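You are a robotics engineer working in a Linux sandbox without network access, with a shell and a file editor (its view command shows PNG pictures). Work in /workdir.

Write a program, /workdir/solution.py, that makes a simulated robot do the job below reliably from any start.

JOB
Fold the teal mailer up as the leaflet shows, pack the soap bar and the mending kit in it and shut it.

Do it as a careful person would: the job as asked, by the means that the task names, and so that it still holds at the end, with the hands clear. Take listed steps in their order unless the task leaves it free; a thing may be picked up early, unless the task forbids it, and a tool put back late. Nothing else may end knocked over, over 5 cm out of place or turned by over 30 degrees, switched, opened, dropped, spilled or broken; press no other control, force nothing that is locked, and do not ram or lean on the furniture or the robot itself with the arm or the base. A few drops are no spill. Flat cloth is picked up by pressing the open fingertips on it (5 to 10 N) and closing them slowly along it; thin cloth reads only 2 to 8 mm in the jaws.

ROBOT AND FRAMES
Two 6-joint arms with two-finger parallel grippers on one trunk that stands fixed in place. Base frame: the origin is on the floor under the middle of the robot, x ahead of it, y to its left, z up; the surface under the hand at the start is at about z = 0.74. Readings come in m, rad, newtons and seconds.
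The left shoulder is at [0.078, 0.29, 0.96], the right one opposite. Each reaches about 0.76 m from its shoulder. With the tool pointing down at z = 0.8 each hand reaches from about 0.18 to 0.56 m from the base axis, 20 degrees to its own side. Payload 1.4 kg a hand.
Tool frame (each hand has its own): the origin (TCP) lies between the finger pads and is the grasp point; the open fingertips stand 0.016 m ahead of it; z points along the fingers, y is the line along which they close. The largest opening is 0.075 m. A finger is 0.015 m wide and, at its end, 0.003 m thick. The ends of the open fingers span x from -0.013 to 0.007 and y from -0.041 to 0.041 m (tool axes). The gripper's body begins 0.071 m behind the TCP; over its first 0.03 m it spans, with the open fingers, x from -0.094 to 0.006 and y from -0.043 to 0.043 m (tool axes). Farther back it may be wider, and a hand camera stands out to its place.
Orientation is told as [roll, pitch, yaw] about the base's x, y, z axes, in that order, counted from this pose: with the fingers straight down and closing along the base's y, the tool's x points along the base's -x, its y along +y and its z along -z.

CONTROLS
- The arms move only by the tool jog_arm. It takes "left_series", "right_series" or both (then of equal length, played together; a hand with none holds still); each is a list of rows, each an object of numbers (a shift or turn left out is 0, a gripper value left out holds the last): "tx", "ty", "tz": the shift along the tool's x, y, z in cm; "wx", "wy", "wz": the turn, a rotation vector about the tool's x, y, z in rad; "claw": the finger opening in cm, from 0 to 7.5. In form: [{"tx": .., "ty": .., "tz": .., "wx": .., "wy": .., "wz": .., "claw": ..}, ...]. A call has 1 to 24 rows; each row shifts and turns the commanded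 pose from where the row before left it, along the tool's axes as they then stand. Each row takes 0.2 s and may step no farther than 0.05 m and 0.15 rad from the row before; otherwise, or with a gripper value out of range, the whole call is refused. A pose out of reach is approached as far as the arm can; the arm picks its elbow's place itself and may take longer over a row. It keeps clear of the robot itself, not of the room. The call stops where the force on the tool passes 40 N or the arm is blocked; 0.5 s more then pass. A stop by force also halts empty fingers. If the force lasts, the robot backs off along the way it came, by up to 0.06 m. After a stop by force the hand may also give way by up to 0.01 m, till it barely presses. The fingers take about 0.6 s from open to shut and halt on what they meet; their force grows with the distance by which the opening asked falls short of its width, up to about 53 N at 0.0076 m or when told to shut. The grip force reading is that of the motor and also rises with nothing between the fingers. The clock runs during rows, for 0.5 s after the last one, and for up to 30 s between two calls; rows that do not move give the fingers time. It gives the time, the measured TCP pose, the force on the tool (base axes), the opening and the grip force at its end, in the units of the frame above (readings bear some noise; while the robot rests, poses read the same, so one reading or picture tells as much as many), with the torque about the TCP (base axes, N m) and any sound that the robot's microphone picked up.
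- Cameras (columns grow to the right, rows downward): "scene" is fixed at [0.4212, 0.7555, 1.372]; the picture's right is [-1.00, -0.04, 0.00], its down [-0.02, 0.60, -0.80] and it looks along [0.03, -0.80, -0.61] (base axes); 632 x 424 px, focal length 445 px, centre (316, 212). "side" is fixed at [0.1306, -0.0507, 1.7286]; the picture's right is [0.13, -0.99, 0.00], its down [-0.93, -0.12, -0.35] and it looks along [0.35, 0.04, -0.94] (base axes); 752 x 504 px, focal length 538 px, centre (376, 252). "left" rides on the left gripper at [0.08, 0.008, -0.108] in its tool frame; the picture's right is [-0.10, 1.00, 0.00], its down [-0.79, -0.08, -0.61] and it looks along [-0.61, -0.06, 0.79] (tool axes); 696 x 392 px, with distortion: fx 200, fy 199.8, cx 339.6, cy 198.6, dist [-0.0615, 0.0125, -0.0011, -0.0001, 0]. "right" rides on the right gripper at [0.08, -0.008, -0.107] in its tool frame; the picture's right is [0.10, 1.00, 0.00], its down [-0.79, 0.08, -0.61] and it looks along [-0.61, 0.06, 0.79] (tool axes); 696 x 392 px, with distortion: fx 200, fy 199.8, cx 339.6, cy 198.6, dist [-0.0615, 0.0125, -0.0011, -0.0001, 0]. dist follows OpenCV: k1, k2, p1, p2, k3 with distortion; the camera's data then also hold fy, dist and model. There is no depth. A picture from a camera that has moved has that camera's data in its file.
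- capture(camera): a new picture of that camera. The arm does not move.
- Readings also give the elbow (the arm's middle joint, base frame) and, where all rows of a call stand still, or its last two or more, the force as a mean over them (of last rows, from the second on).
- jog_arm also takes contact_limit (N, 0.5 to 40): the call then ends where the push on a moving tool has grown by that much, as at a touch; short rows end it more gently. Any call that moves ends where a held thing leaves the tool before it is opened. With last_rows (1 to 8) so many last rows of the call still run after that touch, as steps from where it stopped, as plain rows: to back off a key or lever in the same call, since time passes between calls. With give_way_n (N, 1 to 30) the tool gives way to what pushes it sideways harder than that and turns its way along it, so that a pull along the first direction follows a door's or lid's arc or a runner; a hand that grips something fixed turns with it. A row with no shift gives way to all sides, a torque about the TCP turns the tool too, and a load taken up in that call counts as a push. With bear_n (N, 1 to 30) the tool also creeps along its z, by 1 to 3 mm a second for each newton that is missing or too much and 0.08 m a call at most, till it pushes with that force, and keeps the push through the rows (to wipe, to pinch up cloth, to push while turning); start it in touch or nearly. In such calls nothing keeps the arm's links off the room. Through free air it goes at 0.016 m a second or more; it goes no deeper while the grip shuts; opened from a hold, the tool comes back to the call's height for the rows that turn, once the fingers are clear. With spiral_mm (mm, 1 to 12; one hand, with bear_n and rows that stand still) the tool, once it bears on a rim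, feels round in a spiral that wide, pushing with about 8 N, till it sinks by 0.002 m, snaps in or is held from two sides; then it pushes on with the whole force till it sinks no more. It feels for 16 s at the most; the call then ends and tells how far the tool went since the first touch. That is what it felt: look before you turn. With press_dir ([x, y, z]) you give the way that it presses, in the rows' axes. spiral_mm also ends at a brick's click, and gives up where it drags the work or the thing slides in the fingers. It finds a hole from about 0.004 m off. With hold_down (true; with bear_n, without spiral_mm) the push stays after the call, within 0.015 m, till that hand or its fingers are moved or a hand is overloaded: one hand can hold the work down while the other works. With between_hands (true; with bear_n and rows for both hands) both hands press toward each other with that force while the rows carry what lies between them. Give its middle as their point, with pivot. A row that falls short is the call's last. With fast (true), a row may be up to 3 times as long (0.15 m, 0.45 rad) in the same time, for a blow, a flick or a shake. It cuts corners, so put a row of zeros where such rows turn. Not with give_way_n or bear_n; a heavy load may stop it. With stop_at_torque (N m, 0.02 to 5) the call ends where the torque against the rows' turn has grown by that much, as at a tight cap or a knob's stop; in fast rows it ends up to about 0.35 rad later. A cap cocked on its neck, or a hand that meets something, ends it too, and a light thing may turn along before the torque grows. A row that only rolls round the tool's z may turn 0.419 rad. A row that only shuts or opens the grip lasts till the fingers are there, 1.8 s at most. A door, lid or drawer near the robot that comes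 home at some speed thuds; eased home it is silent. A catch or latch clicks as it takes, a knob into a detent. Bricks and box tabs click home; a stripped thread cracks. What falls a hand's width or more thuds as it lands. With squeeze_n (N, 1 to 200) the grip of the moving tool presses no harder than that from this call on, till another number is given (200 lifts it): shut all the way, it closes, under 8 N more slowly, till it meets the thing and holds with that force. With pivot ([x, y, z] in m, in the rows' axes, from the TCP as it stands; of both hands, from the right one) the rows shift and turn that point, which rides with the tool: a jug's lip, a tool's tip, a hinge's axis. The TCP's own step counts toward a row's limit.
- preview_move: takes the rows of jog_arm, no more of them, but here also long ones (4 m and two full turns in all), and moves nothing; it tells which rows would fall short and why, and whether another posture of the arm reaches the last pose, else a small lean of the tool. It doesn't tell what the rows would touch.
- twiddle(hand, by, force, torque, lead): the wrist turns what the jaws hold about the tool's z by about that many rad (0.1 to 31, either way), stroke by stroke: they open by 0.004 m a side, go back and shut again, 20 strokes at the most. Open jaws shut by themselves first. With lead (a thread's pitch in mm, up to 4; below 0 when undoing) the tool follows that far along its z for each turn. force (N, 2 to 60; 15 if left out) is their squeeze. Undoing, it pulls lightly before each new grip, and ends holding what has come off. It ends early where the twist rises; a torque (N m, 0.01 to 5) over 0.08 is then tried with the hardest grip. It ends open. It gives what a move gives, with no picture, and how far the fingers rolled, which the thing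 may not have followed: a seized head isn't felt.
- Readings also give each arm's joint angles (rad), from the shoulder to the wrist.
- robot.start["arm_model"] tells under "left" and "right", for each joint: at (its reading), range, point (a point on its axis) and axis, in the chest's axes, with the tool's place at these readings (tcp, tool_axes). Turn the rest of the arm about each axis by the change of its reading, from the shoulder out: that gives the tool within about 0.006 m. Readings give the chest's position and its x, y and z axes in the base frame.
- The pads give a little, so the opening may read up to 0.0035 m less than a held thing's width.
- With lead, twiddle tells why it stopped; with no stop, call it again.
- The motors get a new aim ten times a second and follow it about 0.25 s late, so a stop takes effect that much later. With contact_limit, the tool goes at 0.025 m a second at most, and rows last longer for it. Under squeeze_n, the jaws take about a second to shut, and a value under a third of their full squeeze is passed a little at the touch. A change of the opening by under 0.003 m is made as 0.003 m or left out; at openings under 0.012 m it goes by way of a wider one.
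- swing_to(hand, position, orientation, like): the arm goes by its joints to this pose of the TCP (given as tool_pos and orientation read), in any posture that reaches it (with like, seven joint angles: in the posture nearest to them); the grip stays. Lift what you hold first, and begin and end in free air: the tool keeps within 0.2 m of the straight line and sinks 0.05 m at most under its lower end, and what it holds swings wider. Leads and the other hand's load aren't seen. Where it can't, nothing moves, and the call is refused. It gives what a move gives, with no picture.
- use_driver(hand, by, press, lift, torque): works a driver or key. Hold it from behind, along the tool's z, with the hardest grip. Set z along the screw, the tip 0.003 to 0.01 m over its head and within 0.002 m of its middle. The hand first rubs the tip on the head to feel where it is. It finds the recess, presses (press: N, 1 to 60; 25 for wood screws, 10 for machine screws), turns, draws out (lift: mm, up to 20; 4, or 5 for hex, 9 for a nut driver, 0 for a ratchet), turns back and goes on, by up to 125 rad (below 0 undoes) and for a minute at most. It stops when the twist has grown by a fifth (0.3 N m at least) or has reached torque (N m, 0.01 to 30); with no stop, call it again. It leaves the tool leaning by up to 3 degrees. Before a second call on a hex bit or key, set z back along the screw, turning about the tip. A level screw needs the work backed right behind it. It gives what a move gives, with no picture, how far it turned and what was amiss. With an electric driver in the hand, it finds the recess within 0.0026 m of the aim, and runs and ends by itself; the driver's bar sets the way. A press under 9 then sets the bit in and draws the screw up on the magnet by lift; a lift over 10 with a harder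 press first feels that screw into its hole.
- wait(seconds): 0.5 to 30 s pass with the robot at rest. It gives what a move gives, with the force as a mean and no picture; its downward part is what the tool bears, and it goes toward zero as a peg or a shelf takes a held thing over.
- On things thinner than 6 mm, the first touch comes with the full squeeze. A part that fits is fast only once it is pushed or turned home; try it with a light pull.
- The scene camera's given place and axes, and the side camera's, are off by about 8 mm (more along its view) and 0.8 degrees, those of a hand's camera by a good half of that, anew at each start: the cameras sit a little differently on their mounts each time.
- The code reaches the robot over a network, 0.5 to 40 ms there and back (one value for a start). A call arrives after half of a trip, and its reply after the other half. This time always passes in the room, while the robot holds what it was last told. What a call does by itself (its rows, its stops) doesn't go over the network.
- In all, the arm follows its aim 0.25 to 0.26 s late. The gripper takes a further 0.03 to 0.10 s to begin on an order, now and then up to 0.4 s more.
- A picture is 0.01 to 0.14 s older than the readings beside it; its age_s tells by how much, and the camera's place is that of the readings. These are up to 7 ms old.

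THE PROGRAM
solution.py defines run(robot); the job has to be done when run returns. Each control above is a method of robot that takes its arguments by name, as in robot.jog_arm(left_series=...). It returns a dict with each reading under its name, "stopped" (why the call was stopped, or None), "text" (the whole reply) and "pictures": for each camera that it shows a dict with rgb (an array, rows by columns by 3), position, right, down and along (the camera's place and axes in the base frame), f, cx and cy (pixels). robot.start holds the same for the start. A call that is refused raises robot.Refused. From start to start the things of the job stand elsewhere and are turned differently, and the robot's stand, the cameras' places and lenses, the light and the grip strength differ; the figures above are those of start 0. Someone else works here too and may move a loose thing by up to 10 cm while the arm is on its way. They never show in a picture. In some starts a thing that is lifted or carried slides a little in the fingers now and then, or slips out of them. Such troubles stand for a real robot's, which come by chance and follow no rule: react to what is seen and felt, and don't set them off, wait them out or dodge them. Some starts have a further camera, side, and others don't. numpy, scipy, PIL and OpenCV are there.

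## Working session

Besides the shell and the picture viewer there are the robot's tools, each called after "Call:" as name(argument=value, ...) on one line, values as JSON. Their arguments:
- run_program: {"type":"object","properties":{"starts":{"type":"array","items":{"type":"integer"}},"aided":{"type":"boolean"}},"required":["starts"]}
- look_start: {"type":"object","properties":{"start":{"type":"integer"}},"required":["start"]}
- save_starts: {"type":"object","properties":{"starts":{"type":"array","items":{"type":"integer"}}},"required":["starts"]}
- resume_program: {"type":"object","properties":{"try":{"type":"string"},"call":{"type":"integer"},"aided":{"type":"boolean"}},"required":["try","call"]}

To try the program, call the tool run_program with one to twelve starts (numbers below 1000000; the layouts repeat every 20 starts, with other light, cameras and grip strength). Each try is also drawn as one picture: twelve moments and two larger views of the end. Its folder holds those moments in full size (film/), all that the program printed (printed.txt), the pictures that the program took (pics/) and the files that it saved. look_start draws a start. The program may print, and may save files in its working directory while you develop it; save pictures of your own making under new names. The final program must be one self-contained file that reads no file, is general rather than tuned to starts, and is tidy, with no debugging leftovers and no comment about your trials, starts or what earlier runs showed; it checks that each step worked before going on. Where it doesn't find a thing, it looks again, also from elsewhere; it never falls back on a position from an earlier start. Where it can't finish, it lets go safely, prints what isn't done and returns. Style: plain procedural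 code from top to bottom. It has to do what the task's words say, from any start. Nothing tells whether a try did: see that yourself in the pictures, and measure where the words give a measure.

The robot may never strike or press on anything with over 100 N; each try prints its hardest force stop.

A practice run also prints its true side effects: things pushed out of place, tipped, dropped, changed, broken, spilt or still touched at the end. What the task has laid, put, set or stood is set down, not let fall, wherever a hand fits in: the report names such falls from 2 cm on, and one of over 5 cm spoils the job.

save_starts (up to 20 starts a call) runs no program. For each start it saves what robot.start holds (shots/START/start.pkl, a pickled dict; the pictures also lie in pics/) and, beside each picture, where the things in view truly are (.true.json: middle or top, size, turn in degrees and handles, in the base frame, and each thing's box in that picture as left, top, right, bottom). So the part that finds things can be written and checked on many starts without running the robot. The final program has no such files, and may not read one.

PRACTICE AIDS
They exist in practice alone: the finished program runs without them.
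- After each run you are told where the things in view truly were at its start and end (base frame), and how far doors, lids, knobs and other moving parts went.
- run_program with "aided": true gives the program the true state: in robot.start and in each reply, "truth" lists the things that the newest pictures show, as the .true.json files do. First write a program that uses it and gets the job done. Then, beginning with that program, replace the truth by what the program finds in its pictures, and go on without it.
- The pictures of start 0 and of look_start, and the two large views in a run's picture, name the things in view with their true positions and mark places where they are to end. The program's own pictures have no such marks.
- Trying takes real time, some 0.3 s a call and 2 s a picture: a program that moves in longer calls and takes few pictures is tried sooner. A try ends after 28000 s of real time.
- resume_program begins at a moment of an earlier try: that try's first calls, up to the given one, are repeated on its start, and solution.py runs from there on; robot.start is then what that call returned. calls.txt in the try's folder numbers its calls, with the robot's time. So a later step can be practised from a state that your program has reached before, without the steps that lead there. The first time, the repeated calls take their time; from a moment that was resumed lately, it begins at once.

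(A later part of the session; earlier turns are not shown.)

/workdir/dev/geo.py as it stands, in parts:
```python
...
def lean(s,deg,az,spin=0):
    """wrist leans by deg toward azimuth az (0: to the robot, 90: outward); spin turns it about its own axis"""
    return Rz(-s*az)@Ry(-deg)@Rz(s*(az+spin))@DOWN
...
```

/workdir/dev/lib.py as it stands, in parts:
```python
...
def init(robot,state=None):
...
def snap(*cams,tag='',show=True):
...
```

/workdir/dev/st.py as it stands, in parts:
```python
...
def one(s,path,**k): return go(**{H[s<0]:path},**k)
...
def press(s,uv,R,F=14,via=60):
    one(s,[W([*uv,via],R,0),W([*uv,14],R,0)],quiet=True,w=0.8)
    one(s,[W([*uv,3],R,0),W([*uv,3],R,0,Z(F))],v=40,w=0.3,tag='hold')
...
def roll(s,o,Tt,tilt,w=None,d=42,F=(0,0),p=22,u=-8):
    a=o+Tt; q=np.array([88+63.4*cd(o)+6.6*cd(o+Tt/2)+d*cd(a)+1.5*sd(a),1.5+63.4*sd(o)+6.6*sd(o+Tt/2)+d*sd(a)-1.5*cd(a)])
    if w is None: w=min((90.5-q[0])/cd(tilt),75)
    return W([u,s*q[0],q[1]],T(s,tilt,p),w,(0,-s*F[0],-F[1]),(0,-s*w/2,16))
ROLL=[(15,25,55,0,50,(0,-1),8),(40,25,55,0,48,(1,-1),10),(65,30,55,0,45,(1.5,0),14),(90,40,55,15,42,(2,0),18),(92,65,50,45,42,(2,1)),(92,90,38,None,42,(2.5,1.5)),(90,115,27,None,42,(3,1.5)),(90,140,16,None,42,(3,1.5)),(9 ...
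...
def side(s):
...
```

```bash
cd /workdir; cat dev/geo.py; cat dev/st.py; cat solution.py; cat dev/l.sh
```

```text
from lib import *
from scipy.spatial import ConvexHull
import itertools
def box(x,y,z): return np.array(list(itertools.product(x,y,z)),float)
def gripper(o,s):
    a=o/2; parts={}
    for k in (1,-1):
        parts[f'f{k}']=np.vstack([box((-9,6),(k*a,k*(a+3)),(16,)),box((-22,6),(k*a,k*(a+8)),(-12,))])
        parts[f'g{k}']=np.vstack([box((-22,6),(k*a,k*(a+8)),(-12,)),box((-92,6),(k*a,k*(a+17)),(-60,-71))])
    parts['body']=box((-94,6),(-43,43),(-71,-101))
    parts['wrist']=np.array([[-44+33*cd(t),33*sd(t),z] for t in range(0,360,45) for z in(-101,-220)])
    parts['cam']=box((72,102),(8*s-14,8*s+14),(-103,-135))
    parts['stick']=np.vstack([box((0,),(-12,12),(-122,-132)),box((80,),(8*s-8,8*s+8),(-122,-132))])
    return parts
def hexa(pts): return np.array(pts,float)
def panels(a):
    """name -> (outline in flat coordinates, R, t)"""
    def hinge(par,p,ax,deg):
        R0,t0=par; R=rv(D(deg)*np.array(ax,float)); p=np.array(p,float)
        return R0@R,R0@(p-R@p)+t0
    I=(np.eye(3),np.zeros(3)); A=lambda k:a.get(k,0); out={}
    def add(k,poly,fr): out[k]=(np.array([(u,v,1.5) for u,v in poly]),*fr); return fr
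    rect=lambda u0,u1,v0,v1:[(u0,v0),(u1,v0),(u1,v1),(u0,v1)]
    add('base',rect(-54,54,-88,88),I)
    f=add('F',rect(-116.5,-54,-85,85),hinge(I,(-54,0,1.5),(0,1,0),A('F')))
    b=add('B',rect(54,117,-85,85),hinge(I,(54,0,1.5),(0,-1,0),A('B')))
    l=add('lid',rect(117,222,-77,77),hinge(b,(117,0,1.5),(0,-1,0),A('lid')))
    add('tuck',[(222,-72.5),(259,-72.5),(273,-67),(279,-53),(279,53),(273,67),(259,72.5),(222,72.5)],hinge(l,(222,0,1.5),(0,-1,0),A('tuck')))
    for s,S in((1,'L'),(-1,'R')):
        m=lambda p:[(u,s*v) for u,v in p]; ax=(s,0,0)
        ear=[(58,85),(114,85),(113.5,110),(99,135),(61,135),(58,132)]
        add(S+'be',m(ear),hinge(b,(0,s*85,1.5),ax,A(S+'be')))
        add(S+'fe',m([(-u,v) for u,v in ear]),hinge(f,(0,s*85,1.5),ax,A(S+'fe')))
        add(S+'w',m([(120,77),(124.5,95),(132,105),(143,115),(164,131),(197,131),(215.5,77)]),hinge(l,(0,s*77,1.5),ax,A(S+'w')))
        o=add(S+'o',m(rect(-55.5,55.5,88,151.4)),hinge(I,(0,s*88,1.5),ax,A(S+'o')))
        t=add(S+'t',m(rect(-52,52,151.4,158)),hinge(o,(0,s*151.4,1.5),ax,A(S+'t')))
        add(S+'i',m([(-51.5,158),(51.5,158),(48.5,220),(-48.5,220)]),hinge(t,(0,s*158,1.5),ax,A(S+'i')))
    return out
def cloud(a,step=4):
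    out={}
    for k,(poly,R,t) in panels(a).items():
        lo,hi=poly.min(0),poly.max(0); U,V=np.meshgrid(np.linspace(lo[0],hi[0],int((hi[0]-lo[0])/step)+2),np.linspace(lo[1],hi[1],int((hi[1]-lo[1])/step)+2))
        p=np.c_[U.ravel(),V.ravel()]; eq=ConvexHull(poly[:,:2]).equations; p=p[(p@eq[:,:2].T+eq[:,2]).max(1)<0.01]
        out[k]=np.c_[p,np.full(len(p),1.5)]@R.T+t
    return out
def clear(pose,o,s,a,lim=12):
    res=[]; m={}; C=cloud(a)
    for n,v in gripper(o,s).items():
        w=v@pose[1].T+pose[0]; eq=ConvexHull(w).equations
        if w[:,2].min()<lim and n[0]!='f': res.append(f'{n}/table {w[:,2].min():.0f}')
        for k,p in C.items():
            d=(p@eq[:,:3].T+eq[:,3]).max(1).min()-1.5
            if d<lim: m[n[0] if n[0] in 'fg' else n,k]=min(d,m.get((n[0] if n[0] in 'fg' else n,k),99))
    return ', '.join(res+[f'{n}/{k} {d:.0f}' for (n,k),d in m.items()])
def apart(pl,ol,pr,or_):
    best=(1e9,'')
    for n,v in gripper(ol,1).items():
        w=v@pl[1].T+pl[0]
        for m,x in gripper(or_,-1).items():
            y=x@pr[1].T+pr[0]; dd=(w[:,None]-y[None]).reshape(-1,3); d=ConvexHull(dd).equations[:,3].max()
            best=min(best,(round(d),n+'/'+m))
    return best
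def lean(s,deg,az,spin=0):
    """wrist leans by deg toward azimuth az (0: to the robot, 90: outward); spin turns it about its own axis"""
    return Rz(-s*az)@Ry(-deg)@Rz(s*(az+spin))@DOWN
def shelf(pose,o,s,x0):
    best=1e9
    for n,v in gripper(o,s).items():
        w=v@pose[1].T+pose[0]; w=np.vstack([w]+[(w[:,None]*t+w[None]*(1-t)).reshape(-1,3) for t in(.25,.5)])
        best=min(best,np.maximum(w[:,0]+x0-155,w[:,2]-122).min())
    return round(best)
def check(h,w,a,x0s=(330,420),other=None,tag='',lim=6):
    from reach import solve
    s=SG[h]; o=w[2] or 0; r=[]
    for x0 in x0s:
        q,e=solve(h,w,x0); sh=shelf(w,o,s,x0)
        r.append(f"{x0}:"+('X' if e>1e-3 else ','.join(f'{x:.0f}' for x in np.degrees(q)[2:]))+(f' SHELF{sh}' if sh<15 else ''))
    ap='' if other is None else apart(*((w,o,other,other[2] or 0) if s>0 else (other,other[2] or 0,w,o)))
    print(tag,*r,'|',clear(w,o,s,a,lim),ap if ap and ap[0]<70 else '')
if __name__=='__main__':
    from util import *
    ims=[]
    for run,n in (('024_start0',28),('024_start0',45),('024_start0',39)):
        d=pickle.load(open(f'/workdir/runs/{run}/pic_{n:03d}.pkl','rb')); init(None,(run,n)); p=d['pic']; im=cv2.resize(p['rgb'],None,fx=3,fy=3,interpolation=cv2.INTER_CUBIC)
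        for h in H:
            pose=now(h)
            for k,v in gripper(g.r[h+'_opening']*1000,SG[h]).items():
                w=((v@pose[1].T+pose[0])@Rz(g.x[2]).T+[g.x[0],g.x[1],740])/1000; q=(proj(p,w)*3+1).astype(np.int32)
                cv2.polylines(im,[cv2.convexHull(q)],True,(255,0,0),1)
        ims.append(im[200:900,700:1400])
    cv2.imwrite('/workdir/v/t.png',np.hstack(ims[:2])[...,::-1])
from geo import *
def Z(f): return (0,0,-f)
def chain(*a,s=1):
    """edge of the side flap for outer, top, inner angles"""
    v,z,t=88,1.5,0
    for L,x in zip((63.4,6.6,62),a): t+=x; v+=L*cd(t); z+=L*sd(t)
    return v,z,t
def drag(x0,y0=0,yaw=0):
    def pose(s,z,F=0): return W([0,s*75,z],T(s,20,10),0,Z(F))
    both(lambda s:pose(s,25),quiet=True)
    both(lambda s:[pose(s,3),pose(s,3,4)],v=40,w=0.3,tag='press')
    M=Rz(g.x[2]); d=M.T@[x0-g.x[0],y0-g.x[1],0]; a=yaw-g.x[2]; n=int(abs(a)/10)+1
    def mv(s,z,F,t,mu=0):
        p=pose(s,z,F); R=Rz(a*t); tip=R@at(p)+d*t; dirn=unit(Rz(a*(t+.01))@at(p)+d*(t+.01)-tip)
        return W(tip,R@p[1],0,np.array(Z(F))+dirn*F*mu)
    both(lambda s:[mv(s,3,4,i/n,0.6) for i in range(n+1)],v=60,w=0.3,tag='drag')
    both(lambda s:[mv(s,3,2,1),mv(s,3,0,1),mv(s,40,0,1)],v=60,quiet=True)
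    snap('scene',show=False); sync(); log(g.x[:3])
def squeeze_inner(top=75):
    def pose(s,v,z,F=(0,0),t=8,o=75): return W([0,s*v,z],T(s,t,5),o,(0,s*F[0],F[1]),(5,s*o/2,16))
    def arc(s,a,N,r=67): return pose(s,151.4+r*cd(a),r*sd(a),(-N*cd(a),-N*sd(a)))
    both(lambda s:pose(s,229,40),quiet=True)
    both(lambda s:pose(s,229,12),v=60,quiet=True)
    look('left'); look('right')
    both(lambda s:[pose(s,229,0),pose(s,229,0,(0,-4))],v=40,w=0.3,tag='down')
    both(lambda s:[pose(s,218,0,(-6,-3)),pose(s,218,0,(-5,-2))],v=40,w=0.3,tag='in')
    both(lambda s:[pose(s,217,12,(-5,0))]+[arc(s,a,6) for a in(25,40,55,66,55,40)]+[arc(s,28,3),arc(s,22,0,80)],v=60,tag='bend')
def ipose(s,back=0,o=30,t=52):
    R=T(s,t,8); return W(np.array([0,s*196,27])-R[:,2]*back,R,o)
def one(s,path,**k): return go(**{H[s<0]:path},**k)
def pinch_inner(s):
    def low(v,z,o=26): return W([0,s*v,z],T(s,52,8),o,tip=(0,s*o/2,16))
    one(s,[low(250,50),low(236,14)],quiet=True)
    one(s,[low(230,4),low(210,4),low(200,18)],v=40,w=0.3,quiet=True)
    one(s,ipose(s,0,0),hold=3,v=40,tag='pinch')
def pit(s,a,d=(0,0,0),o=0):
    p=turn(ipose(s,0,o),[-116 if a>0 else 54,0,0],Ry(-a)); return (p[0]+d,)+p[1:]
def press(s,uv,R,F=14,via=60):
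    one(s,[W([*uv,via],R,0),W([*uv,14],R,0)],quiet=True,w=0.8)
    one(s,[W([*uv,3],R,0),W([*uv,3],R,0,Z(F))],v=40,w=0.3,tag='hold')
def unpress(s,dz=50):
    p=des(H[s<0]); one(s,[p[:2],shift(p,[0,0,dz])],v=80,quiet=True)
def crease(al,L): return 6.4e-2*L*min(al,0.35*al+7.8)
def lidpush(al,r=68,v=50,t=68,p=0,off=8,k=0,rad=0):
    n=np.array([-sd(al),0,cd(al)]); e=np.array([cd(al),0,sd(al)]); F=k*crease(al,170)/r
    return W(np.array([54,v,1.5])+r*e-off*n,T(1,t,p),0,F*(n-rad*e))
HB=lean(-1,40,0,-90)
def back_wall():
    go(left=[W([90,250,80],T(1,30,10),0),W([165,175,45],T(1,52,8),0)],quiet=True)
    pinch_inner(-1); go(right=[pit(-1,a) for a in(8,18)],w=0.4,tag='lift')
    go(left=[W([170,140,25],T(1,55,5),0),W([170,100,25],T(1,62,3),0),W([170,55,25],T(1,66,2),0),W([168,55,45],T(1,66,2),0)],v=80,tag='under'); snap('scene')
    go(right=[pit(-1,a) for a in(10,6)],w=0.3,tag='lower')
    go(right=pit(-1,6,o=30),hold=2,quiet=True)
    go(right=[ipose(-1,50),W([-10,-240,90],T(-1,45,0),30),W([-25,-150,110],lean(-1,30,30,-45),0)],tag='out')
    press(-1,(-22,-15),HB,20,80); snap('scene')
    hb=lambda f:W([-22,-15,3],HB,0,(f,0,-20))
    for a in [(35,115,55,66,2),(50,112,55,66,0),(65,108,55,66,0),(75,100,50,65),(85,70,45),(100,55,45,62),(115,55,45,60,0,6),(132,55,45,60,0,4)]:
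        p=lidpush(*a,k=0.8,rad=0.3*(a[0]>90)); go(left=p,right=hb(-p[3][0]*0.7),v=50,w=0.3,tag=f'b{a[0]}')
        if a[0] in(65,100): snap('scene')
    snap('scene')
    go(left=[lidpush(a,55,45,60,0,5,k=0.8*max(a-80,0)/52) for a in range(125,64,-10)],right=[hb(0)],v=15,tag='ease')
    go(left=W([110,180,110],T(1,50,5),0),quiet=True); unpress(-1)
    snap('scene')
def move(x0,y0=0,yaw=0,u=-28,v=68,R=lambda s:T(s,20,6),N=4.5):
    def pose(s,z,F=0): return W([u,s*v,z],R(s),0,Z(F))
    both(lambda s:[W([u-10,s*(v+30),110],R(s),0),pose(s,25)],quiet=True)
    both(lambda s:[pose(s,3),pose(s,3,N)],v=40,w=0.3,tag='press')
    M=Rz(g.x[2]); d=M.T@[x0-g.x[0],y0-g.x[1],0]; a=yaw-g.x[2]; n=int(abs(a)/10)+1
    def mv(s,z,F,t,mu=0):
        p=pose(s,z,F); R=Rz(a*t); tip=R@at(p)+d*t; dirn=unit(Rz(a*(t+.01))@at(p)+d*(t+.01)-tip)
        return W(tip,R@p[1],0,np.array(Z(F))+dirn*F*mu)
    both(lambda s:[mv(s,3,N,i/n,0.6) for i in range(n+1)],v=60,w=0.3,tag='drag')
    both(lambda s:[mv(s,3,2,1),mv(s,3,0,1),mv(s,40,0,1)],v=60,quiet=True)
    snap('scene',show=False); sync(); log(g.x[:3])
HF=W([14,-38,3],lean(-1,25,90,-90),0)
def fedge(u,z,F=(0,0),o=40,t=10): return W([u,40,z],lean(1,t,0,-90),o,(F[0],0,F[1]),(0,-o/2,16))
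def farc(a,N,r=61): return fedge(-54-r*cd(a),r*sd(a),(N*cd(a),-N*sd(a)))
def fpush(al,r=52,k=0.45,off=5,t=42):
    n=np.array([sd(al),0,cd(al)]); e=np.array([-cd(al),0,sd(al)])
    return W(np.array([-54,32,1.5])+r*e-off*n,lean(1,t,25,-90),0,k*crease(al,170)/r*n)
def twist(a,o=0): return turn(ipose(-1,0,o),[-54,0,0],Ry(-a))
HT=lean(1,25,20,-90)
def front_wall():
    go(left=[W([-70,90,80],lean(1,22,30,-60),0)],right=W([-10,-200,100],T(-1,35,8),26),quiet=True)
    press(1,(-78,35),HT,14,50)
    pinch_inner(-1)
    for a in(20,35,52): go(right=[twist(a-8),twist(a)],w=0.4,tag=f'tw{a}')
    snap('scene')
    go(right=[twist(a) for a in(40,30,22)],w=0.25,tag='lower')
    unpress(1,50); go(right=[twist(a) for a in(12,2)],w=0.3,tag='flat')
    go(right=twist(2,o=30),hold=2,quiet=True)
    go(right=[ipose(-1,50),W([-10,-240,90],T(-1,45,0),30),W([-5,-130,100],T(-1,35,15),0)],left=W([-140,40,50],lean(1,38,15,-90),0),tag='out')
def front_wall2():
    press(-1,at(HF)[:2],HF[1],22)
    go(left=[W([-135,28,25],lean(1,38,25,-90),0),W([-125,25,8],lean(1,38,25,-90),0),fpush(15,k=0)],v=80,tag='under')
    go(left=[fpush(a) for a in(35,55,75,90,105,120,132,144)],v=60,w=0.3,tag='f')
    snap('scene')
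    go(left=[fpush(a,k=0.45*max(a-75,0)/65) for a in range(130,55,-10)],v=25,tag='ease')
    go(left=W([-110,60,90],lean(1,30,25,-90),0),quiet=True); snap('scene'); sync()
def earpose(s,sg,b,dl=20,r=36,h=28,off=8,t=55,p=0,k=0.5):
    up=np.array([sg*sd(dl),0,cd(dl)]); inn=np.array([-sg*cd(dl),0,sd(dl)]); out=np.array([0,s,0])
    e=cd(b)*out+sd(b)*inn; n=-sd(b)*out+cd(b)*inn
    return W(np.array([sg*54,s*85,1.5])+h*up+r*e-off*n,T(s,t,p),0,k*crease(b,56)/r*n)
def ears(s):
    for sg,t,p in((-1,55,5),(1,50,26)):
        dl=90-g.truth['back wall' if sg>0 else 'front wall']['now']
        E=lambda b,**k:earpose(s,sg,b,dl,t=t,p=p,**k)
        one(s,[shift(E(-30,k=0,r=60),[0,s*10,70]),E(-30,k=0,r=50)],quiet=True)
        one(s,[E(-20,k=0)]+[E(b) for b in(0,25,50,75,100,120,135,150)],v=60,w=0.3,tag='ear'); snap('scene')
        one(s,[E(b,k=0.5*max(b-80,0)/70) for b in range(135,50,-15)],v=30,tag='ease')
        one(s,shift(E(50,k=0),[0,s*30,50]),quiet=True)
def earpt(dl,b=76,l=38,h=52): return np.array([54+h*sd(dl)-l*sd(b)*cd(dl),85+l*cd(b),1.5+h*cd(dl)+l*sd(b)*sd(dl)])
def vpress(s,dl,F=0,dz=0,b=76):
    p=earpt(dl,b); return W([0,s*p[1],p[2]+dz],lean(s,12,90,-90),min(2*p[0]-3,75),Z(F),(-1.5,0,16))
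def roll(s,o,Tt,tilt,w=None,d=42,F=(0,0),p=22,u=-8):
    a=o+Tt; q=np.array([88+63.4*cd(o)+6.6*cd(o+Tt/2)+d*cd(a)+1.5*sd(a),1.5+63.4*sd(o)+6.6*sd(o+Tt/2)+d*sd(a)-1.5*cd(a)])
    if w is None: w=min((90.5-q[0])/cd(tilt),75)
    return W([u,s*q[0],q[1]],T(s,tilt,p),w,(0,-s*F[0],-F[1]),(0,-s*w/2,16))
ROLL=[(15,25,55,0,50,(0,-1),8),(40,25,55,0,48,(1,-1),10),(65,30,55,0,45,(1.5,0),14),(90,40,55,15,42,(2,0),18),(92,65,50,45,42,(2,1)),(92,90,38,None,42,(2.5,1.5)),(90,115,27,None,42,(3,1.5)),(90,140,16,None,42,(3,1.5)),(90,160,8,None,42,(3,1)),(90,176,3,None,42,(3,1))]
def repush():
    press(1,(0,30),lean(1,25,90,-90),18,90)
    def fp(al):
        n=np.array([sd(al),0,cd(al)]); e=np.array([-cd(al),0,sd(al)])
        return W(np.array([-54,-30,1.5])+50*e-5*n,lean(-1,40,25,-90),0,n*max(al-60,0)/12)
    go(right=[shift(fp(35),[-10,0,60]),fp(35)],quiet=True); go(right=[fp(a) for a in(55,75,95)],v=60,tag='F'); go(right=[fp(75),fp(55),shift(fp(55),[-20,-30,50])],v=40,tag='F')
    def bp(al,v=-55):
        n=np.array([-sd(al),0,cd(al)]); e=np.array([cd(al),0,sd(al)])
        return W(np.array([54,v,1.5])+60*e-8*n,T(-1,62,0),0,n*max(al-60,0)/15)
    go(right=[W([-20,-190,100],T(-1,50,5),0),W([115,-170,60],T(-1,55,5),0),bp(35,-140),bp(35)],quiet=True); go(right=[bp(a) for a in(55,75,95)],v=60,tag='B'); go(right=[bp(75),bp(55),bp(55,-160)],v=40,tag='B')
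    go(right=W([0,-180,120],lean(-1,25,90,-50),69),quiet=True); unpress(1,90); snap('scene'); sync()
def vhold(s,dl):
    one(s,[vpress(s,dl,0,50),vpress(s,dl,0,8)],quiet=True); snap('scene',H[s<0])
    one(s,[vpress(s,dl),vpress(s,dl,5)],v=30,w=0.3,tag='touch')
    one(s,[vpress(s,dl*.66,7),vpress(s,dl*.33,10),vpress(s,0,13)],v=10,w=0.3,hold=1,tag='draw'); snap('scene')
def side(s):
    R=T(s,55,8)
    one(s,[W([-8,s*230,80],R,0),W([-8,s*238,20],R,0)],quiet=True)
    one(s,[W([-8,s*232,6],R,0),W([-8,s*208,6],R,0)],v=40,w=0.3,tag='under')
    for i,r in enumerate(ROLL):
        one(s,roll(s,*r),v=50,w=0.4,tag=f'r{r[0]},{r[1]}')
        if i in(3,5,7,9): snap('scene')
    p=des(H[s<0]); one(s,(p[0],p[1],0,p[3]),hold=4,tag='shut'); snap('scene',H[s<0])
import sys; sys.path.insert(0,'/workdir/dev')
from st import *
def run(robot):
    init(robot,('040_start0',112)); sync(); repush()
    go(left=W([-10,170,130],T(1,40,10),0),quiet=True); vhold(-1,20)
#!/bin/bash
d=$(ls -d /workdir/runs/*/ | sort | tail -1); echo $d; cat $d/log.txt | cut -c1-${1:-260}
```

```bash
cd /workdir; cat dev/kin.py dev/fit.py dev/util.py dev/reach.py; ls runs/041_start0 runs/041_start0/film | head -60; cat runs/041_start0/log.txt
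```

```text
import numpy as np
from scipy.spatial.transform import Rotation as Rot
IDX=[0,1,3,4,5,6]
def rod(a,t):
    K=np.array([[0,-a[2],a[1]],[a[2],0,-a[0]],[-a[1],a[0],0]]); return np.eye(3)+np.sin(t)*K+(1-np.cos(t))*K@K
def arm(st,h):
    m=st['arm_model'][h]; C=np.array(st['chest position'])
    ax=np.array(m['axis'])[IDX]; ax/=np.linalg.norm(ax,axis=1)[:,None]
    return dict(at=np.array(m['at'])[IDX],pt=np.array(m['point'])[IDX]+C,ax=ax,p=np.array(m['tcp'])+C,R=Rot.from_matrix(np.array(m['tool_axes']).T).as_matrix(),rng=np.array(m['range'])[IDX])
def fk(A,q,full=False):
    R=np.eye(3);t=np.zeros(3);ax=[];pt=[];fr=[]
    for i in range(6):
        ax.append(R@A['ax'][i]);pt.append(R@A['pt'][i]+t)
        Q=rod(A['ax'][i],q[i]-A['at'][i]); t=t+R@(A['pt'][i]-Q@A['pt'][i]); R=R@Q; fr.append((R,t))
    p=R@A['p']+t; Rt=R@A['R']
    if not full: return p,Rt
    ax=np.array(ax);pt=np.array(pt)
    return p,Rt,np.vstack([np.cross(ax,p-pt).T,ax.T]),pt,fr
def ik(A,p,R,q=None,it=40):
    q=np.array(A['at'] if q is None else q,float)
    for _ in range(it):
        a,B,J,_,_=fk(A,q,True); e=np.r_[p-a,Rot.from_matrix(R@B.T).as_rotvec()]
        if abs(e).max()<1e-5: break
        d=np.linalg.solve(J.T@J+1e-4*np.eye(6),J.T@e); q=np.clip(q+d*min(1,0.4/abs(d).max()),A['rng'][:,0],A['rng'][:,1])
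    return q,np.linalg.norm(e[:3])+0.2*np.linalg.norm(e[3:])
import numpy as np, cv2
from scipy.spatial.transform import Rotation as Rot
from scipy.ndimage import map_coordinates
from scipy.optimize import least_squares
from util import proj
TH=3.0
half=[(-117,0),(-117,109),(-101,135),(-58,135),(-58,88),(-54,88),(-54,154),(-49,154),(-49,220),(49,220),(49,154),(54,154),(54,88),(58,88),(58,135),(101,135),(115,109),(115,85),(120,77),(123,94),(138,112),(166,131),(198,131),(216,77),(222,77),(222,72),(262,72),(274,66),(279,54),(279,0)]
def samples(half,step=4):
    P=[];N=[]
    for a,b in zip(half,half[1:]):
        a=np.array(a,float);b=np.array(b,float);L=np.linalg.norm(b-a)
        if L<9: continue
        d=(b-a)/L;n=np.array([-d[1],d[0]])
        for t in np.linspace(3,L-3,max(2,int(L/step))):
            p=a+d*t
            for s in (1,-1): P.append([p[0],s*p[1],0]);N.append([n[0],s*n[1],0])
    return np.array(P),np.array(N)
def cam(pic,R,t):
    q=dict(pic); q['position']=t; q['right'],q['down'],q['along']=R.T; return q
def camM(pic,c,Rm):
    R=np.stack([pic['right'],pic['down'],pic['along']],1); R=Rot.from_matrix(R).as_matrix()
    return Rm.T@R, Rm.T@(pic['position']-c)*1000
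def edges(pic,R,t,P,N,rad):
    img=pic['rgb'].astype(float); c=cam(pic,R,t)
    X=P.copy(); X[:,2]=np.where(((t-P)*N).sum(1)>0,0,TH)
    D=(X-t)@R; vis=(D[:,2]>20)&(np.hypot(D[:,0],D[:,1])<2.1*D[:,2])
    q=proj(c,X); tg=proj(c,X+np.cross(N,[0,0,1]))-q; n=np.stack([-tg[:,1],tg[:,0]],1); n/=np.linalg.norm(n,axis=1)[:,None]
    n*=np.sign(((proj(c,X+N)-q)*n).sum(1))[:,None]
    s=np.arange(-rad-4,rad+4.01,0.5); pts=q[:,None]+s[None,:,None]*n[:,None]
    vis&=(pts[...,0].min(1)>0)&(pts[...,1].min(1)>0)&(pts[...,0].max(1)<img.shape[1]-1)&(pts[...,1].max(1)<img.shape[0]-1)
    v=np.stack([map_coordinates(img[...,k],[pts[...,1],pts[...,0]],order=1,mode='nearest') for k in range(3)],-1)
    teal=(v[...,1]-v[...,0])/(v[...,1]+v[...,0]+10); warm=(v[...,0]-v[...,2])/(v[...,0]+v[...,2]+10)
    gr=v[:,9:-7,0]-v[:,7:-9,0]
    ok=(teal[:,:-16]>0.12)&(warm[:,16:]>0.08)&(v[:,16:,0]>70)
    sc=np.where(ok,gr,0); j=sc.argmax(1); i=np.arange(len(j)); vis&=sc[i,j]>12
    w=np.stack([np.maximum(gr[i,np.clip(j+k,0,gr.shape[1]-1)],0) for k in range(-2,3)],1); off=(w*np.arange(-2,3)).sum(1)/(w.sum(1)+1e-9)
    e=q+n*(s[8:-8][j]+0.5*off)[:,None]
    return X[vis],e[vis],n[vis],vis
def fit(pic,R,t,P,N,rads=(25,15,8,4,2,2)):
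    for rad in rads:
        X,e,n,vis=edges(pic,R,t,P,N,rad)
        if len(X)<20: fit.cov=np.eye(6)*1e4; return R,t,0,9
        def f(x): return ((proj(cam(pic,Rot.from_rotvec(x[:3]/100).as_matrix()@R,t+x[3:]),X)-e)*n).sum(1)
        r=least_squares(f,np.zeros(6),loss='cauchy',f_scale=max(0.4,rad/6))
        R=Rot.from_rotvec(r.x[:3]/100).as_matrix()@R; t=t+r.x[3:]
    fit.cov=np.linalg.inv(r.jac.T@r.jac+1e-6*np.eye(6))*0.8**2
    return R,t,len(X),np.median(abs(r.fun))
half=[(-116.5,10),(-116.5,85),(-114,86),(-113.5,110),(-99,135),(-61,135),(-58,132),(-58,88),(-55.5,88),(-55.5,152.5),(-51.5,153),(-48.5,220),(48.5,220),(51.5,153),(55.5,152.5),(55.5,88),(58,88),(58,132),(61,135),(99,135),(113.5,110),(114,86),(120,79),(124.5,95),(132,105),(143,115),(164,131),(197,131),(215.5,78),(222,78),(222,72.5),(259,72.5),(273,67),(279,53),(279,0)]
def find_tip(rgb,q):
    x0,y0=int(q[0])-20,int(q[1])-14
    a=cv2.resize(rgb[y0:y0+48,x0:x0+40].astype(np.float32),None,fx=4,fy=4,interpolation=cv2.INTER_LINEAR)
    f=a.max(-1)+1.5*(a.max(-1)-a.min(-1))
    lv=np.percentile(f[120:],20)
    n,lab,st,_=cv2.connectedComponentsWithStats((f<lv+55).astype(np.uint8))
    k=np.bincount(lab[-1])[1:].argmax()+1; top=st[k,1]
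    if top<2 or top>120: return None
    xs=np.nonzero(lab[top+8]==k)[0]
    if not 10<xs.max()-xs.min()<34: return None
    return np.array([x0+(xs.mean()+0.5)/4-0.5,y0+top/4-0.5])
def mount(pic,tp,tR,opening,x=5.3):
    Rc=Rot.from_matrix(tR.T@np.stack([pic['right'],pic['down'],pic['along']],1)).as_matrix(); tc=tR.T@(pic['position']-tp)*1000
    X=np.array([[x,s*(opening*500+2.4),16] for s in(-1,1)])
    q=[find_tip(pic['rgb'],a) for a in proj(cam(pic,Rc,tc),X)]
    if any(a is None for a in q): return None
    r=least_squares(lambda d:(proj(cam(pic,Rc,tc+d),X)-q).ravel(),np.zeros(3))
    return Rc,tc,r.x,r.fun
import json,glob,pickle,numpy as np,cv2
def truth(s):
    T={}
    for f in glob.glob(f'/workdir/shots/{s}/pics/*.true.json'):
        for t in json.load(open(f))['things']: T[t['name']]=t
    return T
def start(s): return pickle.load(open(f'/workdir/shots/{s}/start.pkl','rb'))
def proj(p,P):
    d=np.asarray(P)-p['position']
    x=d@p['right'];y=d@p['down'];z=d@p['along']
    x=x/z;y=y/z
    if 'dist' in p:
        k1,k2,p1,p2,k3=p['dist'];r2=x*x+y*y;g=1+k1*r2+k2*r2*r2+k3*r2**3
        x,y=x*g+2*p1*x*y+p2*(r2+2*x*x),y*g+p1*(r2+2*y*y)+2*p2*x*y
    return np.stack([p['f']*x+p['cx'],p.get('fy',p['f'])*y+p['cy']],-1)
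def mframe(T):
    c=np.array(T['teal mailer']['centre'])
    a=np.radians(T['teal mailer']['yaw']+90)
    if 'teal mailer left inner wall' in T and 'teal mailer right inner wall' in T:
        d=np.array(T['teal mailer left inner wall']['handles'][0])-T['teal mailer right inner wall']['handles'][0]
        a=np.arctan2(d[1],d[0])-np.pi/2
    return c,a
def rect(p,c,a,z=0.7425,res=0.0005,u=(-0.16,0.32),v=(-0.26,0.26)):
    U,V=np.meshgrid(np.arange(u[1],u[0],-res),np.arange(v[1],v[0],-res),indexing='ij')
    P=np.stack([c[0]+U*np.cos(a)-V*np.sin(a),c[1]+U*np.sin(a)+V*np.cos(a),0*U+z],-1)
    q=proj(p,P).astype(np.float32)
    return cv2.remap(p['rgb'],q[...,0],q[...,1],cv2.INTER_CUBIC)
import sys; sys.path.insert(0,'/workdir/dev')
from lib import *
from util import start
st=start(0); AR={h:arm(st,h) for h in H}
def solve(h,pose,x0,q=None,y0=0):
    p=(pose[0]+[x0,y0,740])/1000
    return ik(AR[h],p,pose[1],q,it=60)
if __name__=='__main__':
    np.set_printoptions(precision=3)
    A=AR['left']; print(A['rng'].T); print(A['at']); print(A['pt']); print(A['ax']); print(A['p'])
    np.set_printoptions(precision=0)
    print('min pitch for the left tip at (x,y), z=5/60/130; tilt 0 | tilt 25 | tilt 55')
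    for y in (0,40,80,120,200):
        row=[]
        for x in (280,350,420,480,540,600):
            c=[]
            for t in (0,25,55):
                d=[]
                for z in (5,60,130):
                    ok=[p for p in range(-40,91,5) if solve('left',P([x,y,z],T(1,t,p)),0)[1]<0.001][:1] if 0 else None
                    for p in range(-40,91,10):
                        if solve('left',P([x,y,z],T(1,t,p)),0)[1]<0.001: break
                    d.append(str(p))
                c.append('/'.join(d))
            row.append(f'x{x}: '+' | '.join(c))
        print('y',y); print('  '+'\n  '.join(row))
runs/041_start0:
calls.txt
film
film.png
log.txt
pic_124.pkl
pic_127.pkl
pic_128.pkl
pic_131.pkl
pics
printed.txt
solution.py
state_112.pkl
state_113.pkl
state_114.pkl
state_115.pkl
state_116.pkl
state_117.pkl
state_118.pkl
state_119.pkl
state_120.pkl
state_121.pkl
state_122.pkl
state_123.pkl
state_124.pkl
state_125.pkl
state_126.pkl
state_128.pkl
state_129.pkl
state_130.pkl
state_131.pkl

runs/041_start0/film:
00_120s.png
01_126s.png
02_144s.png
03_152s.png
04_162s.png
05_185s.png
06_195s.png
07_213s.png
08_227s.png
09_232s.png
10_242s.png
11_242s.png
#114 hold L-4,32,4 e-4,2,1 F0,0,-17 | F=55 B=53 Lt=12 Lfe=79 Lbe=70 Rt=16 Ri=2 Rfe=81 Rbe=71 B+lid~53 | b 0,0,1 y0 t0
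#116 F R-55,-30,54 e0,0,2 F5,1,-4 | F=93 B=53 Lt=12 Li=7 Lfe=79 Lbe=70 Rt=16 Rfe=81 Rbe=71 | b 1,0,1 y0 t0
#117 F R-108,-60,89 e-1,0,0 F1,0,-2 | F=72 B=53 Lt=12 Li=7 Lfe=79 Lbe=70 Lw=19 Rfe=81 Rbe=71 B+lid~53 | b 1,0,1 y0 t0
#120 B R69,-70,47 e12,-15,-15 F-5,3,0 | F=72 B=86 lid=-11 Lo=1 Lt=12 Lfe=79 Lbe=70 Rt=15 Rfe=81 Rbe=70 Rw=-7 B+lid~75 | b 2,1,3 y2 t1
#121 B R94,-159,46 e-1,1,0 F0,0,0 | F=72 B=67 Lt=12 Lfe=79 Lbe=70 Rt=15 Ri=2 Rfe=81 Rbe=70 Rw=-1 B+lid~67 | b 5,2,1 y3 t0
#124 snap scene  F=72 B=67 Lfe=79 Lbe=70 Lw=19 Rt=15 Ri=2 Rfe=81 Rbe=70 Rw=-1 B+lid~67 | b 5,2,1 y3 t0
#128 snap scene right  F=72 B=67 Lt=12 Li=7 Lfe=79 Lw=19 Rt=15 Ri=2 Rfe=81 Rbe=70 Rw=-1 B+lid~67 | b 0,0,1 y0 t0
#129 touch R-7,-100,59 e-7,-4,-3 F0,0,-4 o71.8 | F=72 B=72 Lt=12 Li=7 Lfe=79 Lw=19 Rt=15 Ri=2 Rfe=81 Rbe=65 Rw=-1 B+lid~71 | b 0,0,2 y0 t0
#130 draw R-29,-114,16 e-29,-18,-37 F0,0,0 o31.5 | F=67 Lt=12 Li=7 Lfe=79 Lbe=70 Lw=19 Rt=15 Ri=2 Rfe=104 Rbe=58 Rw=-1 B~71 B+lid~70 | b 1,2,1 y1 t0
#131 snap scene  F=67 Lt=12 Li=7 Lfe=79 Lbe=70 Lw=19 Rt=15 Ri=2 Rfe=104 Rbe=58 Rw=-1 B~71 B+lid~70 | b 1,2,1 y1 t0
```

View /workdir/start0/pics/000_scene.png

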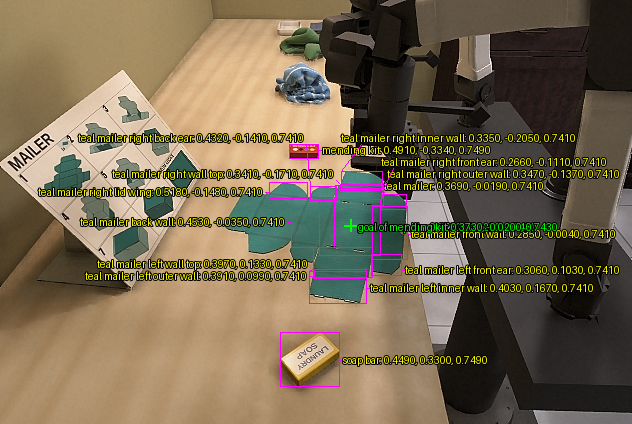

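View /workdir/v/m0.png

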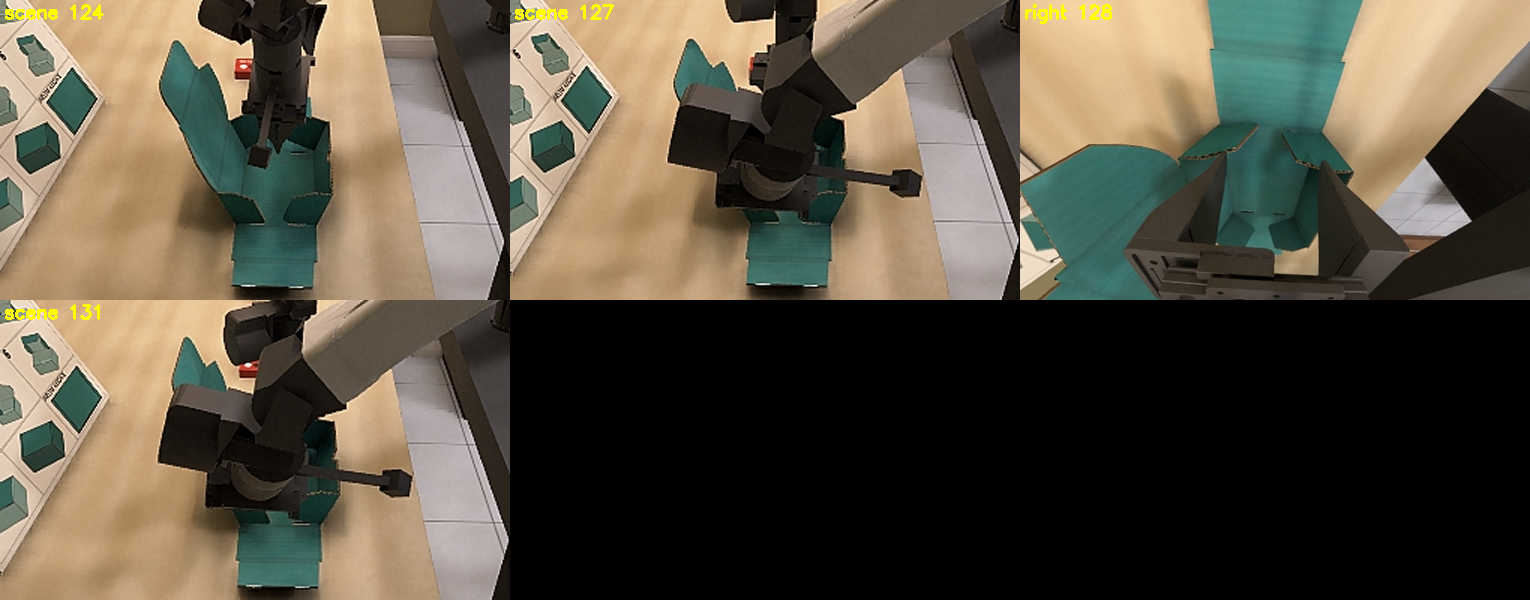

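```bash
cd /workdir; cat > solution.py <<'E'
import sys; sys.path.insert(0,'/workdir/dev')
from st import *
def run(robot):
    init(robot,('041_start0',124))
    go(left=W([-10,170,130],T(1,40,10),0),quiet=True)
    press(-1,(0,-40),lean(-1,25,90,-90),16,90)
    side(1)
E
```

```text
(no output)
```

Call:
resume_program(try="041_start0", call=124, aided=true)

```text
start 0: the program ran to its end; ended at 260 s after 22 calls; force stops 0; side effects: mailer is still touched; mailer left inner is still touched; picture: runs/042_start0/film.png
truly, at the start (base frame, m): teal mailer middle [0.369, -0.019, 0.741], turned -100.0 degrees; soap bar middle [0.449, 0.33, 0.749], turned 41.0 degrees; teal mailer inside top [0.373, -0.02, 0.743], turned -100.0 degrees; mending kit middle [0.491, -0.334, 0.749], turned -180.0 degrees; teal mailer right outer wall middle [0.347, -0.137, 0.741], turned to -0.0 degrees (shut 90.0, open 0.0); teal mailer right front ear middle [0.266, -0.111, 0.741], turned to -0.0 degrees (shut 90.0, open 0.0); teal mailer right wall top middle [0.341, -0.171, 0.741], turned to 0.0 degrees (shut 90.0, open 0.0); teal mailer right inner wall middle [0.335, -0.205, 0.741], turned to 0.0 degrees (shut 90.0, open 0.0); teal mailer left front ear middle [0.306, 0.103, 0.741], turned to -0.0 degrees (shut 90.0, open 0.0); teal mailer right back ear middle [0.432, -0.141, 0.741], turned to 0.0 degrees (shut 90.0, open 0.0); teal mailer front wall middle [0.285, -0.004, 0.741], turned to 0.0 degrees (shut 90.0, open 0.0); teal mailer left wall top middle [0.397, 0.133, 0.741], turned to 0.0 degrees (shut 90.0, open 0.0); teal mailer left outer wall middle [0.391, 0.099, 0.741], turned to -0.0 degrees (shut 90.0, open 0.0); teal mailer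 left inner wall middle [0.403, 0.167, 0.741], turned to 0.0 degrees (shut 90.0, open 0.0); teal mailer back wall middle [0.453, -0.035, 0.741], turned to -0.0 degrees (shut 90.0, open 0.0); teal mailer right lid wing middle [0.518, -0.148, 0.741], turned to 0.0 degrees (shut 90.0, open 0.0)
truly, at the end (base frame, m): teal mailer middle [0.443, -0.003, 0.741], turned -91.0 degrees; soap bar middle [0.448, 0.329, 0.749], turned 41.0 degrees; teal mailer inside top [0.447, -0.003, 0.743], turned -91.0 degrees; mending kit middle [0.491, -0.334, 0.749], turned -180.0 degrees; teal mailer left inner wall middle [0.443, 0.062, 0.786], turned to 96.2 degrees (shut 90.0, open 0.0); teal mailer left outer wall middle [0.444, 0.086, 0.773], turned to 88.6 degrees (shut 90.0, open 0.0); teal mailer left wall top middle [0.444, 0.085, 0.807], turned to 44.8 degrees (shut 90.0, open 0.0); teal mailer left front ear middle [0.401, 0.083, 0.778], turned to 88.9 degrees (shut 90.0, open 0.0); teal mailer right front ear middle [0.399, -0.091, 0.778], turned to 80.7 degrees (shut 90.0, open 0.0); teal mailer left back ear middle [0.489, 0.082, 0.779], turned to 88.8 degrees (shut 90.0, open 0.0); teal mailer right back ear middle [0.488, -0.096, 0.778], turned to 70.5 degrees (shut 90.0, open 0.0); teal mailer right outer wall middle [0.441, -0.123, 0.741], turned to 0.0 degrees (shut 90.0, open 0.0); teal mailer front wall middle [0.378, -0.002, 0.771], turned to 69.3 degrees (shut 90.0, open 0.0); teal mailer back wall middle [0.51, -0.003, 0.77], turned to 64.7 degrees (shut 90.0, open 0.0); teal mailer right wall top middle [0.441, -0.157, 0.742], turned to 15.2 degrees (shut 90.0, open 0.0); teal mailer left lid wing middle [0.541, 0.095, 0.849], turned to 18.7 degrees (shut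 90.0, open 0.0)
truly, parts that move: teal mailer right outer wall turns from 90 (shut) to 0 (open) degrees: -0 at the start, -0 to 0.1 on the way, 0 at the end; teal mailer right front ear turns from 90 (shut) to 0 (open) degrees: -0 at the start, -0 to 80.8 on the way, 80.7 at the end; teal mailer right wall top turns from 90 (shut) to 0 (open) degrees: 0 at the start, 0 to 15.6 on the way, 15.2 at the end; teal mailer right inner wall turns from 90 (shut) to 0 (open) degrees: 0 at the start, 0 to 1.7 on the way, 1.5 at the end; teal mailer left front ear turns from 90 (shut) to 0 (open) degrees: -0 at the start, -0 to 97 on the way, 88.9 at the end; teal mailer right back ear turns from 90 (shut) to 0 (open) degrees: 0 at the start, 0 to 70.6 on the way, 70.5 at the end; teal mailer front wall turns from 90 (shut) to 0 (open) degrees: 0 at the start, 0 to 92.6 on the way, 69.3 at the end; teal mailer left wall top turns from 90 (shut) to 0 (open) degrees: 0 at the start, 0 to 60.6 on the way, 44.8 at the end
```

```bash
cd /workdir; dev/l.sh 190
```

```text
/workdir/runs/042_start0/
#127 hold R-5,-43,1 e-5,-3,-1 F0,0,-14 | F=72 B=67 Lt=12 Li=7 Lfe=79 Lw=19 Rt=15 Ri=2 Rfe=81 Rbe=70 Rw=-1 B+lid~67 | b 0,0,1 y0 t0
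#129 under L-10,207,5 e-2,-1,-1 F0,1,1 | F=72 B=67 Lt=12 Li=7 Lfe=79 Lbe=70 Rt=15 Ri=2 Rfe=81 Rbe=70 | b 0,0,1 y0 t0
#130 r15,25 L-10,193,52 e-2,-2,1 F0,1,2 | F=72 B=67 Lo=13 Lt=20 Li=12 Lfe=79 Lbe=70 Rt=15 Ri=2 Rfe=81 Rbe=70 | b 0,0,1 y0 t0
#131 r40,25 L-9,160,93 e-1,-2,3 F0,0,1 | F=72 B=67 Lo=35 Lt=24 Li=15 Lfe=79 Lbe=70 Lw=19 Rt=15 Rfe=81 Rbe=70 B+lid~67 | b 0,0,1 y0 t0
#132 r65,30 L-11,111,112 e-3,-3,2 F0,-1,0 | F=72 B=65 Lo=61 Lt=26 Li=16 Lfe=79 Lbe=74 Lw=19 Rt=15 Rfe=81 Rbe=70 B+lid~64 | b 0,0,1 y0 t0
#133 r90,40 L-10,58,104 e-3,-6,6 F0,0,0 o15.2 | F=70 B=65 Lo=91 Lt=26 Li=16 Lfe=92 Lbe=92 Lw=19 Rt=15 Rfe=81 Rbe=70 B+lid~64 | b 0,0,1 y0 t0
#134 snap scene  F=70 B=65 Lo=91 Lt=26 Li=16 Lfe=92 Lbe=92 Lw=19 Rt=15 Rfe=81 Rbe=70 B+lid~64 | b 0,0,1 y0 t0
#135 r92,65 L-10,46,86 e-2,-12,15 F0,0,-4 o45.3 | F=70 B=65 Lo=90 Lt=61 Li=39 Lfe=97 Lbe=95 Lw=19 Rt=15 Rfe=81 Rbe=70 B+lid~64 | b 0,0,1 y0 t0
#136 r92,90 L-9,37,82 e-1,-28,33 F4,-2,-12 o65.1 | F=70 B=65 Lo=90 Lt=57 Li=63 Lfe=97 Lbe=95 Lw=19 Rt=15 Rfe=81 Rbe=70 B+lid~64 | b 0,0,1 y0 t0
#137 snap scene  F=70 B=65 Lo=90 Lt=57 Li=63 Lfe=97 Lbe=95 Lw=19 Rt=15 Rfe=81 Rbe=70 B+lid~64 | b 0,0,1 y0 t0
#138 r90,115 L-4,37,65 e4,-30,25 F1,1,-4 o52.2 | F=70 B=65 Lo=89 Lt=52 Li=80 Lfe=92 Lbe=91 Rt=15 Rfe=81 Rbe=70 | b 0,0,1 y0 t0
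#139 r90,140 L-1,39,50 e7,-33,20 F0,2,-3 o38.4 | F=70 B=65 Lo=88 Lt=49 Li=91 Lfe=89 Lbe=89 Rt=15 Rfe=81 Rbe=70 | b 0,0,1 y0 t0
#140 snap scene  F=70 B=65 Lo=88 Lt=49 Li=91 Lfe=89 Lbe=89 Rt=15 Rfe=81 Rbe=70 | b 0,0,1 y0 t0
#141 r90,160 L0,43,43 e8,-36,18 F0,2,-2 o25.1 | F=70 B=65 Lo=88 Lt=47 Li=95 Lfe=89 Lbe=89 Lw=19 Rt=15 Rfe=81 Rbe=70 B+lid~64 | b 0,0,1 y0 t0
#142 r90,176 L0,47,38 e8,-37,15 F0,2,-2 o13.8 | F=69 B=65 Lo=89 Lt=46 Li=98 Lfe=89 Lbe=89 Lw=19 Rt=15 Rfe=81 Rbe=70 B+lid~64 | b 0,0,1 y0 t0
#143 snap scene  F=69 B=65 Lo=89 Lt=46 Li=98 Lfe=89 Lbe=89 Lw=19 Rt=15 Rfe=81 Rbe=70 B+lid~64 | b 0,0,1 y0 t0
#144 shut L0,50,35 e8,-33,12 F0,2,-1 | F=69 B=65 Lo=89 Lt=45 Li=96 Lfe=89 Lbe=89 Lw=19 Rt=15 Rfe=81 Rbe=70 B+lid~64 | b 0,0,1 y0 t0
#146 snap scene left  F=69 B=65 Lo=89 Lt=45 Li=96 Lfe=89 Lbe=89 Lw=19 Rt=15 Rfe=81 Rbe=70 B+lid~64 | b 0,0,1 y0 t0
```

View /workdir/v/m0.png

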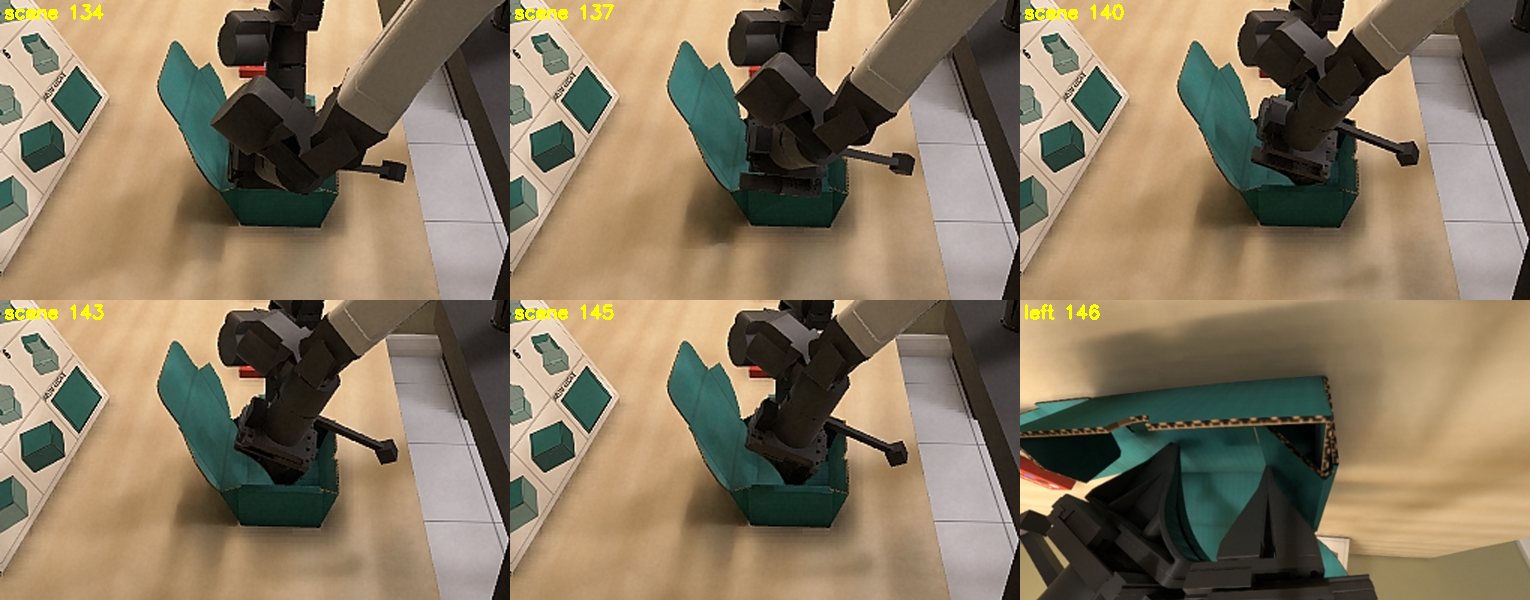

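```bash
cd /workdir; sed -i 's/(65,30,55,0,45,(1.5,0),14),(90,40,55,15,42,(2,0),18),(92,65,50,45,42,(2,1))/(65,30,55,40,45,(1.5,0),14),(90,40,55,65,42,(2,0),18),(92,65,50,None,42,(2,1))/' dev/st.py; cat > solution.py <<'E'
import sys; sys.path.insert(0,'/workdir/dev')
from st import *
def run(robot):
    init(robot,('042_start0',131)); s=1
    for i,r in enumerate(ROLL):
        if i<2: continue
        one(s,roll(s,*r),v=50,w=0.4,tag=f'r{r[0]},{r[1]}')
        if i in(3,5,7,9): snap('scene')
    p=des(H[s<0]); one(s,(p[0],p[1],0,p[3]),hold=4,tag='shut',squeeze_n=15); snap('scene',H[s<0])
E
```

```text
(no output)
```

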